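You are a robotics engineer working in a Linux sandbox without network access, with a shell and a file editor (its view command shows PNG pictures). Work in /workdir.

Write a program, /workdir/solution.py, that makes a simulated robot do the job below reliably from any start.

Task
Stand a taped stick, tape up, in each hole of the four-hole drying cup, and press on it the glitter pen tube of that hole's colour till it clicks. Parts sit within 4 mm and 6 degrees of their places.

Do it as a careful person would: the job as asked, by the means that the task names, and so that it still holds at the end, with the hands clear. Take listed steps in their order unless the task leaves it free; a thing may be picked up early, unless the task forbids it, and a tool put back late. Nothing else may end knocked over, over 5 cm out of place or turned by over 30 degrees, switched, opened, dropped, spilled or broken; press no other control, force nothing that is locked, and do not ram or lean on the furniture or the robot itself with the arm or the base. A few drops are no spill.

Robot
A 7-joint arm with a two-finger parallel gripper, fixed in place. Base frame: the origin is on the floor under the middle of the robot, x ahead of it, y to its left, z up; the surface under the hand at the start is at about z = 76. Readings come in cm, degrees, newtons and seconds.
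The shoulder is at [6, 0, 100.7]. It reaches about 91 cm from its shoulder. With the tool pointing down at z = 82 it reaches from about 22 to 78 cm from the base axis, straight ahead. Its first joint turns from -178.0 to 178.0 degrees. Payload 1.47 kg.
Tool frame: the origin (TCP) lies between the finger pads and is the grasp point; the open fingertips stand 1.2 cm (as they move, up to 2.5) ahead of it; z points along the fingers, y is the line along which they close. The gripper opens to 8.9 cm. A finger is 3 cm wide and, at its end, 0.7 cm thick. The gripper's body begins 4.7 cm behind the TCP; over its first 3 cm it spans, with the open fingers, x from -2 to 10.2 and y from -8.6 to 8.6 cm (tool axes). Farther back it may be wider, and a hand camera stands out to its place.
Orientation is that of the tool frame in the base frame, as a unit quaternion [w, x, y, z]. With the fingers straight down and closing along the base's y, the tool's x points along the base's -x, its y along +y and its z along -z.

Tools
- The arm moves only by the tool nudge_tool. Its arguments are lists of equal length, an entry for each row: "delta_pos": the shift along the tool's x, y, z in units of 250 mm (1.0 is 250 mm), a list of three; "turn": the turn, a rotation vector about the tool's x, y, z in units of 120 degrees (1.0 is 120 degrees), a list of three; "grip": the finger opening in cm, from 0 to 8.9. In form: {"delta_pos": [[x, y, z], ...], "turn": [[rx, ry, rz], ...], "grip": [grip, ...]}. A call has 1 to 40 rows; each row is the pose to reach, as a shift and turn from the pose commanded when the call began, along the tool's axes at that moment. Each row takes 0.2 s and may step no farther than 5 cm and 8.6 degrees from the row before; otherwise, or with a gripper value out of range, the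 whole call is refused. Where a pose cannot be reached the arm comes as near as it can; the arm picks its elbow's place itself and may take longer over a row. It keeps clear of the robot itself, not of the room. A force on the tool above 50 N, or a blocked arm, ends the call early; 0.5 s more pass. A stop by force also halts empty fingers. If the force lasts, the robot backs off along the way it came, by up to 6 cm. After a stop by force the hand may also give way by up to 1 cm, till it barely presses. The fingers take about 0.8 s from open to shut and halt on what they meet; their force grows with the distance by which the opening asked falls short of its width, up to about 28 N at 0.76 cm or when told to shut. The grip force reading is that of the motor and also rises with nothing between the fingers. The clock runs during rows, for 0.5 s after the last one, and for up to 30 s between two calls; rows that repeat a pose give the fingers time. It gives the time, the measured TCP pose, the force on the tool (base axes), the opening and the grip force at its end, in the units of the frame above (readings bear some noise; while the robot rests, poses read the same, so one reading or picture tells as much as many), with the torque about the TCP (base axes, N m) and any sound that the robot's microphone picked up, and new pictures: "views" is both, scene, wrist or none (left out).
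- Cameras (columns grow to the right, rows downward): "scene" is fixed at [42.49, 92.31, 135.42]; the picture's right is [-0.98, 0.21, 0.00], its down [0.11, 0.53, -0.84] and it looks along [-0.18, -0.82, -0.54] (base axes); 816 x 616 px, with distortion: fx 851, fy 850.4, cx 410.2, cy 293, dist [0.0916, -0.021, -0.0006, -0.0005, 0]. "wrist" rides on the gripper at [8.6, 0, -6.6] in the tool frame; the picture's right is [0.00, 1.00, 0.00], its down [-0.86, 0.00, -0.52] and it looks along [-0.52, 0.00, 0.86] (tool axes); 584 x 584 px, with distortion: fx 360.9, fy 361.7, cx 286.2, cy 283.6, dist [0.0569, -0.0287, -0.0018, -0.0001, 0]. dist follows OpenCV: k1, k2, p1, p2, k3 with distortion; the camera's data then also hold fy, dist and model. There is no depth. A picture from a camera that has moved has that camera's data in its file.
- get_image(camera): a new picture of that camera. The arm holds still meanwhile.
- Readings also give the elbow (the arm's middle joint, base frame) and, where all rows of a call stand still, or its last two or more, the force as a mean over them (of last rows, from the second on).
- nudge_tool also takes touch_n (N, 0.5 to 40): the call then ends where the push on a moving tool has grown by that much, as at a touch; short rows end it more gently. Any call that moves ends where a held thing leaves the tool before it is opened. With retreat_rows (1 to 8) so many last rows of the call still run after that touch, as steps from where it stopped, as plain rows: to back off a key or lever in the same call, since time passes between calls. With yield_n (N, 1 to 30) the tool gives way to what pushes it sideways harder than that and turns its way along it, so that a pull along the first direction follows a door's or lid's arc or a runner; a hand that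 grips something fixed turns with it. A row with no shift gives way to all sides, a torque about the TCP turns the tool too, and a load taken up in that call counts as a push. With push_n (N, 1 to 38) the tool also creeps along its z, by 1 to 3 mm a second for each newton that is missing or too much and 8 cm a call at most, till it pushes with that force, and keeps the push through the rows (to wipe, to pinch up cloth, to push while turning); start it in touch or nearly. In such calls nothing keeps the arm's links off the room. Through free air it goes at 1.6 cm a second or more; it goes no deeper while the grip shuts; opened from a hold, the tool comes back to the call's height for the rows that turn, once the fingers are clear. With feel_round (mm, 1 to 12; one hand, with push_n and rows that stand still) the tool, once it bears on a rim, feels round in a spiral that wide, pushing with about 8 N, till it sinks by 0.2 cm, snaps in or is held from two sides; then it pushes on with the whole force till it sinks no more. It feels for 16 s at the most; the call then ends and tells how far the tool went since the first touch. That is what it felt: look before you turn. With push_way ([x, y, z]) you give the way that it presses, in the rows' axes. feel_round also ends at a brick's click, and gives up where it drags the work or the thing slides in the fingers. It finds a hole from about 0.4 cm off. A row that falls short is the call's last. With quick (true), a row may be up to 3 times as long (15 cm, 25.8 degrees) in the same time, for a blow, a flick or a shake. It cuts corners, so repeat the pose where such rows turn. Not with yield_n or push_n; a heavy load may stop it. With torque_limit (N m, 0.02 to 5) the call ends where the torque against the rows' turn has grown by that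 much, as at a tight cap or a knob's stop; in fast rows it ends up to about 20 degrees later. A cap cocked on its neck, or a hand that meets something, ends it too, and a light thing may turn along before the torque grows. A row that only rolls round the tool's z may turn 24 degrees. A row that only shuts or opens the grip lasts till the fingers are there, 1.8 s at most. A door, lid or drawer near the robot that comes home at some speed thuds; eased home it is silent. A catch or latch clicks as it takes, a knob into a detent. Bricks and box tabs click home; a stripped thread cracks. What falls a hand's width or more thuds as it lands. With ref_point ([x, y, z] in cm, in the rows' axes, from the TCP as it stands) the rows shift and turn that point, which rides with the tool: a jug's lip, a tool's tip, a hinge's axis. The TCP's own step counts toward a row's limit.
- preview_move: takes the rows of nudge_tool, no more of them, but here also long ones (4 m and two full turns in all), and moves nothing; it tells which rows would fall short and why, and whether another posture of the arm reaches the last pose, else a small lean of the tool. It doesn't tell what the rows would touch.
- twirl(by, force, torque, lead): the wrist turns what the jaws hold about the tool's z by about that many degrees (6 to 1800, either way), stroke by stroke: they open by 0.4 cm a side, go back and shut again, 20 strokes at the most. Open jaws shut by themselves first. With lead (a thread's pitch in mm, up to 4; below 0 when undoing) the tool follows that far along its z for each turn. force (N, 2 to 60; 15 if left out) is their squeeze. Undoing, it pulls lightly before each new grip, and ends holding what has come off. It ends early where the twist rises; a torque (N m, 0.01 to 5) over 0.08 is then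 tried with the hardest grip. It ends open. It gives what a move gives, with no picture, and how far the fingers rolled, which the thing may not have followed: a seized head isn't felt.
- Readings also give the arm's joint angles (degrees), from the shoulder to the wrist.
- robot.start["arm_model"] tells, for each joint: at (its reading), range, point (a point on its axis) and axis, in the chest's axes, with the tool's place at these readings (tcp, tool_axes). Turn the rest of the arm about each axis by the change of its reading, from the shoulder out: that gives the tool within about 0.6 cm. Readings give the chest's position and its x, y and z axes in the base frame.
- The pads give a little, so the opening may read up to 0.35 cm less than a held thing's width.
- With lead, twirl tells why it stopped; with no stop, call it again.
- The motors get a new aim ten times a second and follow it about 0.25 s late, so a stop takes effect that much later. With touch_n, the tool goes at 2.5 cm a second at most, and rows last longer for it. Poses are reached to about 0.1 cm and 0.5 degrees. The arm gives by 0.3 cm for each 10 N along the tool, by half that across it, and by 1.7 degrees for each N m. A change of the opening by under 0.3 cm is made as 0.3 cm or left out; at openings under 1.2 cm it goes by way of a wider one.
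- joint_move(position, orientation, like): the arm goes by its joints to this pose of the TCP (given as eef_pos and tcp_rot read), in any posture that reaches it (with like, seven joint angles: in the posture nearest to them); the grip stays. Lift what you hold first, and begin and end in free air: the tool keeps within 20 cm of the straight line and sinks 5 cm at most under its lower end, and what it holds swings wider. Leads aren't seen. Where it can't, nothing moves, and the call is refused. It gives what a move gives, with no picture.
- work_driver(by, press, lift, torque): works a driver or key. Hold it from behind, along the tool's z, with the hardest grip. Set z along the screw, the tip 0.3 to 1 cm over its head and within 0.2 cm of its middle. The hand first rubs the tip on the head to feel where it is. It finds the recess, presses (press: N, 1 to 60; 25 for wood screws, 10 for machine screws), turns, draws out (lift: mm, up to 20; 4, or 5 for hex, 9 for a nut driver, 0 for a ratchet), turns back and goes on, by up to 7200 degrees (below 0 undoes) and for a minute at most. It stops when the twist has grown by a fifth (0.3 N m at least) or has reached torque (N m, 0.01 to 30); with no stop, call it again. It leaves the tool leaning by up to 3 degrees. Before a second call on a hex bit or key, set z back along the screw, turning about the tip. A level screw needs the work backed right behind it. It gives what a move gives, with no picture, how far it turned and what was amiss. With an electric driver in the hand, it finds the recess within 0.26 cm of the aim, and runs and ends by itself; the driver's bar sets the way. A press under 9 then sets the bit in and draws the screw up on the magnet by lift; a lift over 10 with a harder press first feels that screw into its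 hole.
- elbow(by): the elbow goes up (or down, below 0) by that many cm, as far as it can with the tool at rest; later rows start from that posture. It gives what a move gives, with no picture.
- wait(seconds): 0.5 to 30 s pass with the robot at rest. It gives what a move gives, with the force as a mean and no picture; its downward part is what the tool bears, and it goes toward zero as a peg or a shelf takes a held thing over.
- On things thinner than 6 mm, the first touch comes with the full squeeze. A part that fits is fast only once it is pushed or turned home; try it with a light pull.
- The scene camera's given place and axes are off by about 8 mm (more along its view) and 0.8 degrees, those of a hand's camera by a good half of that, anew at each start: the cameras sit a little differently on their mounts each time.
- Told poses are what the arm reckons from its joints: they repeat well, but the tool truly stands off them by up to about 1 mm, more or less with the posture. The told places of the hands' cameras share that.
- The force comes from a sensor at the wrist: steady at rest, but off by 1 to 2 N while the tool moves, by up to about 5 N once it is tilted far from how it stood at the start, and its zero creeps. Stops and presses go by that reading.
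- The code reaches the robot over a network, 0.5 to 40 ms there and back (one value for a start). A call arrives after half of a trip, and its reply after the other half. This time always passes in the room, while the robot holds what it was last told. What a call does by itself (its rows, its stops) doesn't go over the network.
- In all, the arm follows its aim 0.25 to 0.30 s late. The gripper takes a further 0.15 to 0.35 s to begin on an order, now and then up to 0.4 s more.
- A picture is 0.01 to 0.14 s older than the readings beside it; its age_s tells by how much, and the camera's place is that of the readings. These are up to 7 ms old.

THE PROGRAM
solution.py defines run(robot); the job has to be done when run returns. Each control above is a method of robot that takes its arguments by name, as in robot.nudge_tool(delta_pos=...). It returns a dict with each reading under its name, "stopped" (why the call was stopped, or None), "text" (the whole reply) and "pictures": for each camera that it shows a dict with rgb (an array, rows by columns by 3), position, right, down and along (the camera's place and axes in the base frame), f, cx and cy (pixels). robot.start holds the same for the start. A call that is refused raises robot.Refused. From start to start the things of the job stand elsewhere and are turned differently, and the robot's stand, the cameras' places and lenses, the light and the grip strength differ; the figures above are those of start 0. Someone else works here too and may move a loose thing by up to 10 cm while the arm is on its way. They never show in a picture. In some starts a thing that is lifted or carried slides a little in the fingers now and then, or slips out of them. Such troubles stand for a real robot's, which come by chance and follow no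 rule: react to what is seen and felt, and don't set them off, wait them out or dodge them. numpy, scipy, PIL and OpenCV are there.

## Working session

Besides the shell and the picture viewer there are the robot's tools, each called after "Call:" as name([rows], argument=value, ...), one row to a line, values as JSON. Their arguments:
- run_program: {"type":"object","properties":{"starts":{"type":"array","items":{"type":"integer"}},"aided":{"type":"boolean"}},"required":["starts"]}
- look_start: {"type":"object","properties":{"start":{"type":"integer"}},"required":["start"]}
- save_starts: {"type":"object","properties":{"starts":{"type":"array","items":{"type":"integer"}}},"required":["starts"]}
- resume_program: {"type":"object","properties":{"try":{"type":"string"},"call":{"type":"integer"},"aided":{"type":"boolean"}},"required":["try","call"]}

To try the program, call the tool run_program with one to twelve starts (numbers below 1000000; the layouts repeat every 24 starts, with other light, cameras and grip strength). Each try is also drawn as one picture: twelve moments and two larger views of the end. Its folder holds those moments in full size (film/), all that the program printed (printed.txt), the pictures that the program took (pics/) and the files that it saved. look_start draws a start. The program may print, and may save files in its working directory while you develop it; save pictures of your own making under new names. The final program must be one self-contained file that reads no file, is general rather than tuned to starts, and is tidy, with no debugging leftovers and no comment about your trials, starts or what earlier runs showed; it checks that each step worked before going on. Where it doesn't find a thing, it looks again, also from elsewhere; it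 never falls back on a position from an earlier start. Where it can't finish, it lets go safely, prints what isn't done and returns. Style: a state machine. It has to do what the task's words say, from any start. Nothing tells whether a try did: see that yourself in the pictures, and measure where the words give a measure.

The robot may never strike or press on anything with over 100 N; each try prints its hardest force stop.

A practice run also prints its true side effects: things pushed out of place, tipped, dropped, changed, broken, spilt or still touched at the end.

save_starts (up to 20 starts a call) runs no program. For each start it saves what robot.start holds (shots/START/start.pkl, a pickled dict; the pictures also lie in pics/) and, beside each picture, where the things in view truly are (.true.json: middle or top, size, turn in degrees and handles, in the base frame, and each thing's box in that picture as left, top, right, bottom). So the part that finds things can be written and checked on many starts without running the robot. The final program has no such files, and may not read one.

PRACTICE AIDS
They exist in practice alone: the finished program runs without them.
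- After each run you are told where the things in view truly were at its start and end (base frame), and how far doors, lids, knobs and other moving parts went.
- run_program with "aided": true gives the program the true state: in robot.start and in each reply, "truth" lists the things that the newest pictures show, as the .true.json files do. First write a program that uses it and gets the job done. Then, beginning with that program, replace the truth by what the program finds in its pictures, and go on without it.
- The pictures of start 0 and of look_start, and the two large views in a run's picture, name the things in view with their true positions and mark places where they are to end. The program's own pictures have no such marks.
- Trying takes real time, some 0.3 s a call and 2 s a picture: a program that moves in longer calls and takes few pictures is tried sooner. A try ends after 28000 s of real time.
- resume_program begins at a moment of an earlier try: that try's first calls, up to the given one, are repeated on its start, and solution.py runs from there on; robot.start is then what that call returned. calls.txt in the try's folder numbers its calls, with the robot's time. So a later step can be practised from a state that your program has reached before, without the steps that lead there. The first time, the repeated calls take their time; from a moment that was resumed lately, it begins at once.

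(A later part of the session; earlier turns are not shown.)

View /workdir/tmp/v.png

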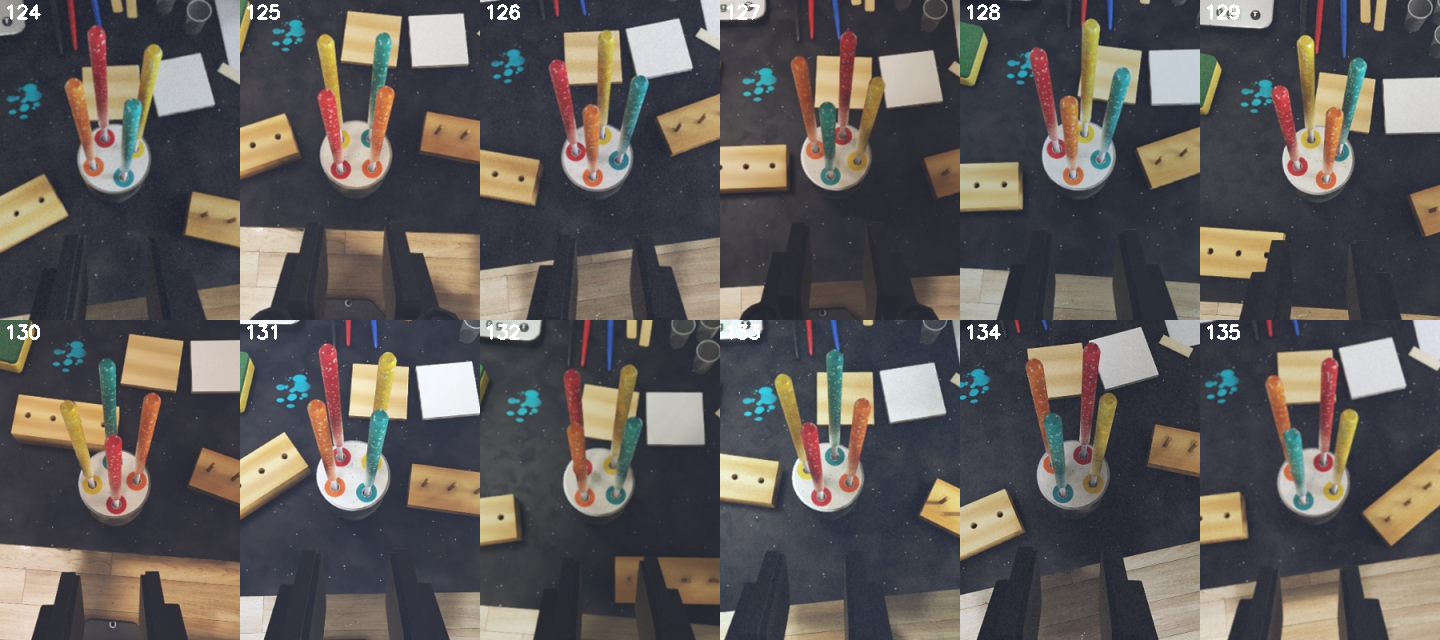

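```bash
cd /workdir && cat tmp/endsheet.py; for s in 132 134; do ls runs/036_start$s runs/036_start$s/film; ls runs/036_start$s/pics | tail -4; cat runs/036_start$s/printed.txt | tail -12; done
```

```text
import sys,glob,json,re,numpy as np,cv2
T=[]
for d in sorted(glob.glob('/workdir/runs/%s_start*'%sys.argv[1])):
    f=sorted(glob.glob(d+'/pics/*_wrist.png'))[-3]
    im=cv2.imread(f)[40:440,142:442]; im=cv2.resize(im,(240,320),interpolation=cv2.INTER_AREA)
    cv2.putText(im,d.split('start')[1],(4,18),0,.6,(255,255,255),2); T.append(im)
while len(T)%6: T.append(T[0]*0)
cv2.imwrite('/workdir/tmp/v.png',np.vstack([np.hstack(T[i:i+6]) for i in range(0,len(T),6)]))
runs/036_start132:
calls.txt
film
film.png
pics
printed.txt
solution.py

runs/036_start132/film:
00_0s.png
01_23s.png
02_47s.png
03_65s.png
04_92s.png
05_121s.png
06_154s.png
07_196s.png
08_248s.png
09_291s.png
10_360s.png
11_430s.png
318_wrist.json
318_wrist.png
320_wrist.json
320_wrist.png
All four sticks stand in the cup with their tubes on.
runs/036_start134:
calls.txt
film
film.png
pics
printed.txt
solution.py

runs/036_start134/film:
00_0s.png
01_24s.png
02_45s.png
03_68s.png
04_94s.png
05_123s.png
06_149s.png
07_189s.png
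08_237s.png
09_296s.png
10_368s.png
11_443s.png
321_wrist.json
321_wrist.png
323_wrist.json
323_wrist.png
All four sticks stand in the cup with their tubes on.
```

```bash
cd /workdir && python - <<'E'
import glob,cv2,numpy as np
R=[]
for s in (132,134):
    fs=sorted(glob.glob(f'runs/036_start{s}/pics/*_wrist.png'))[-3:]
    R.append(np.hstack([cv2.resize(cv2.imread(f)[40:340,142:442],(500,500),interpolation=cv2.INTER_CUBIC) for f in fs]))
cv2.imwrite('tmp/v2.png',np.vstack(R))
E
```

```text
(no output)
```

View /workdir/tmp/v2.png

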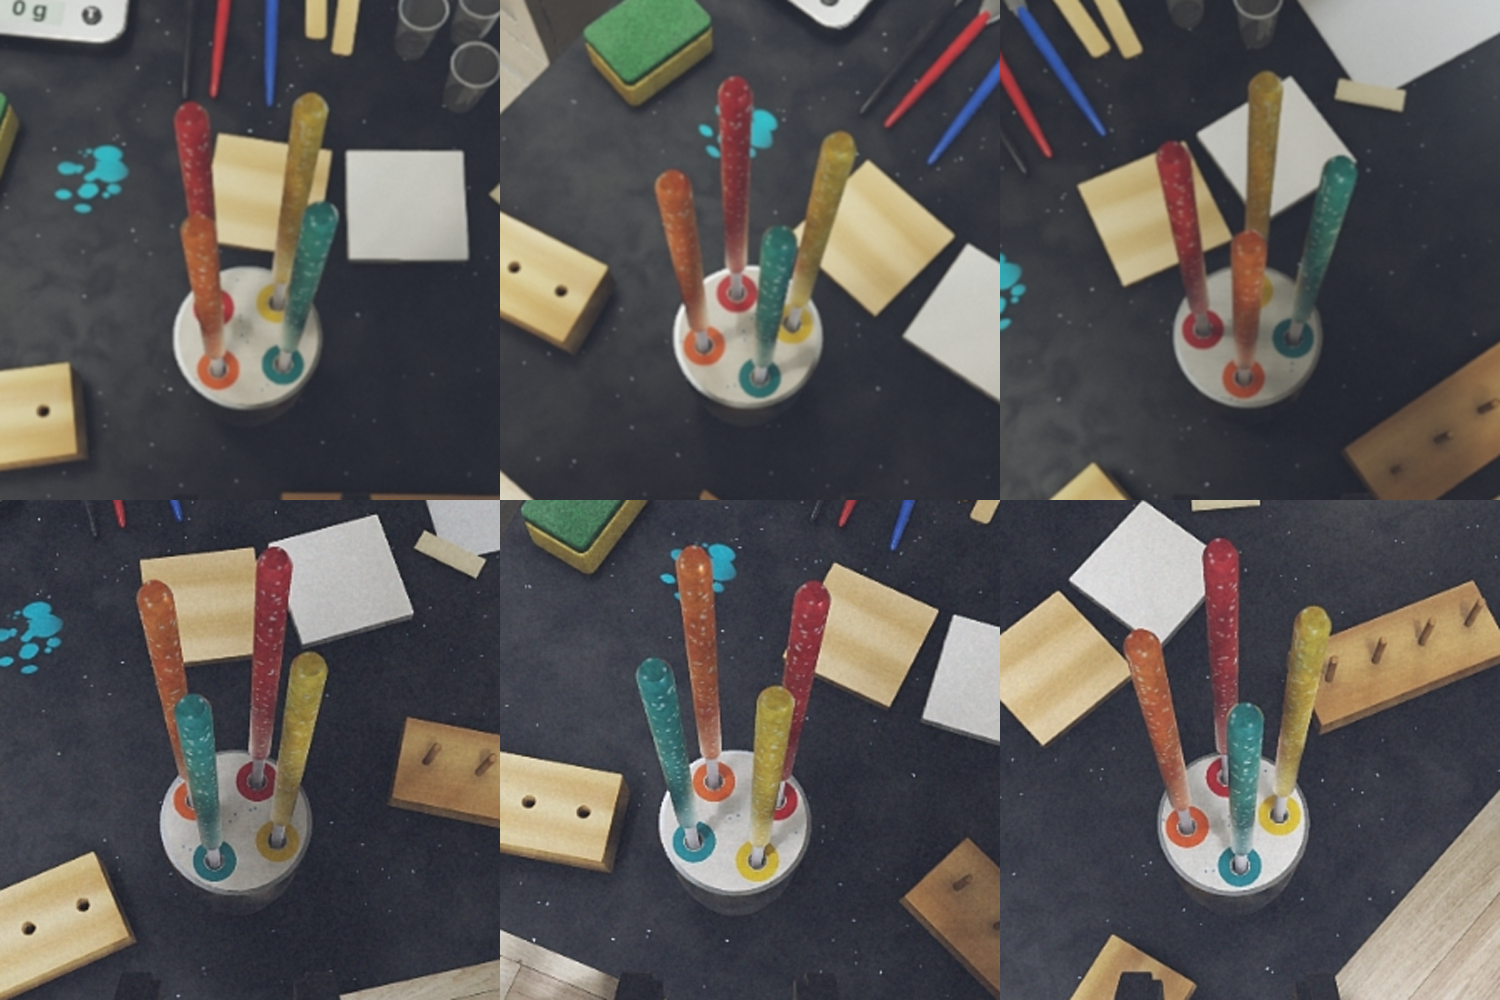

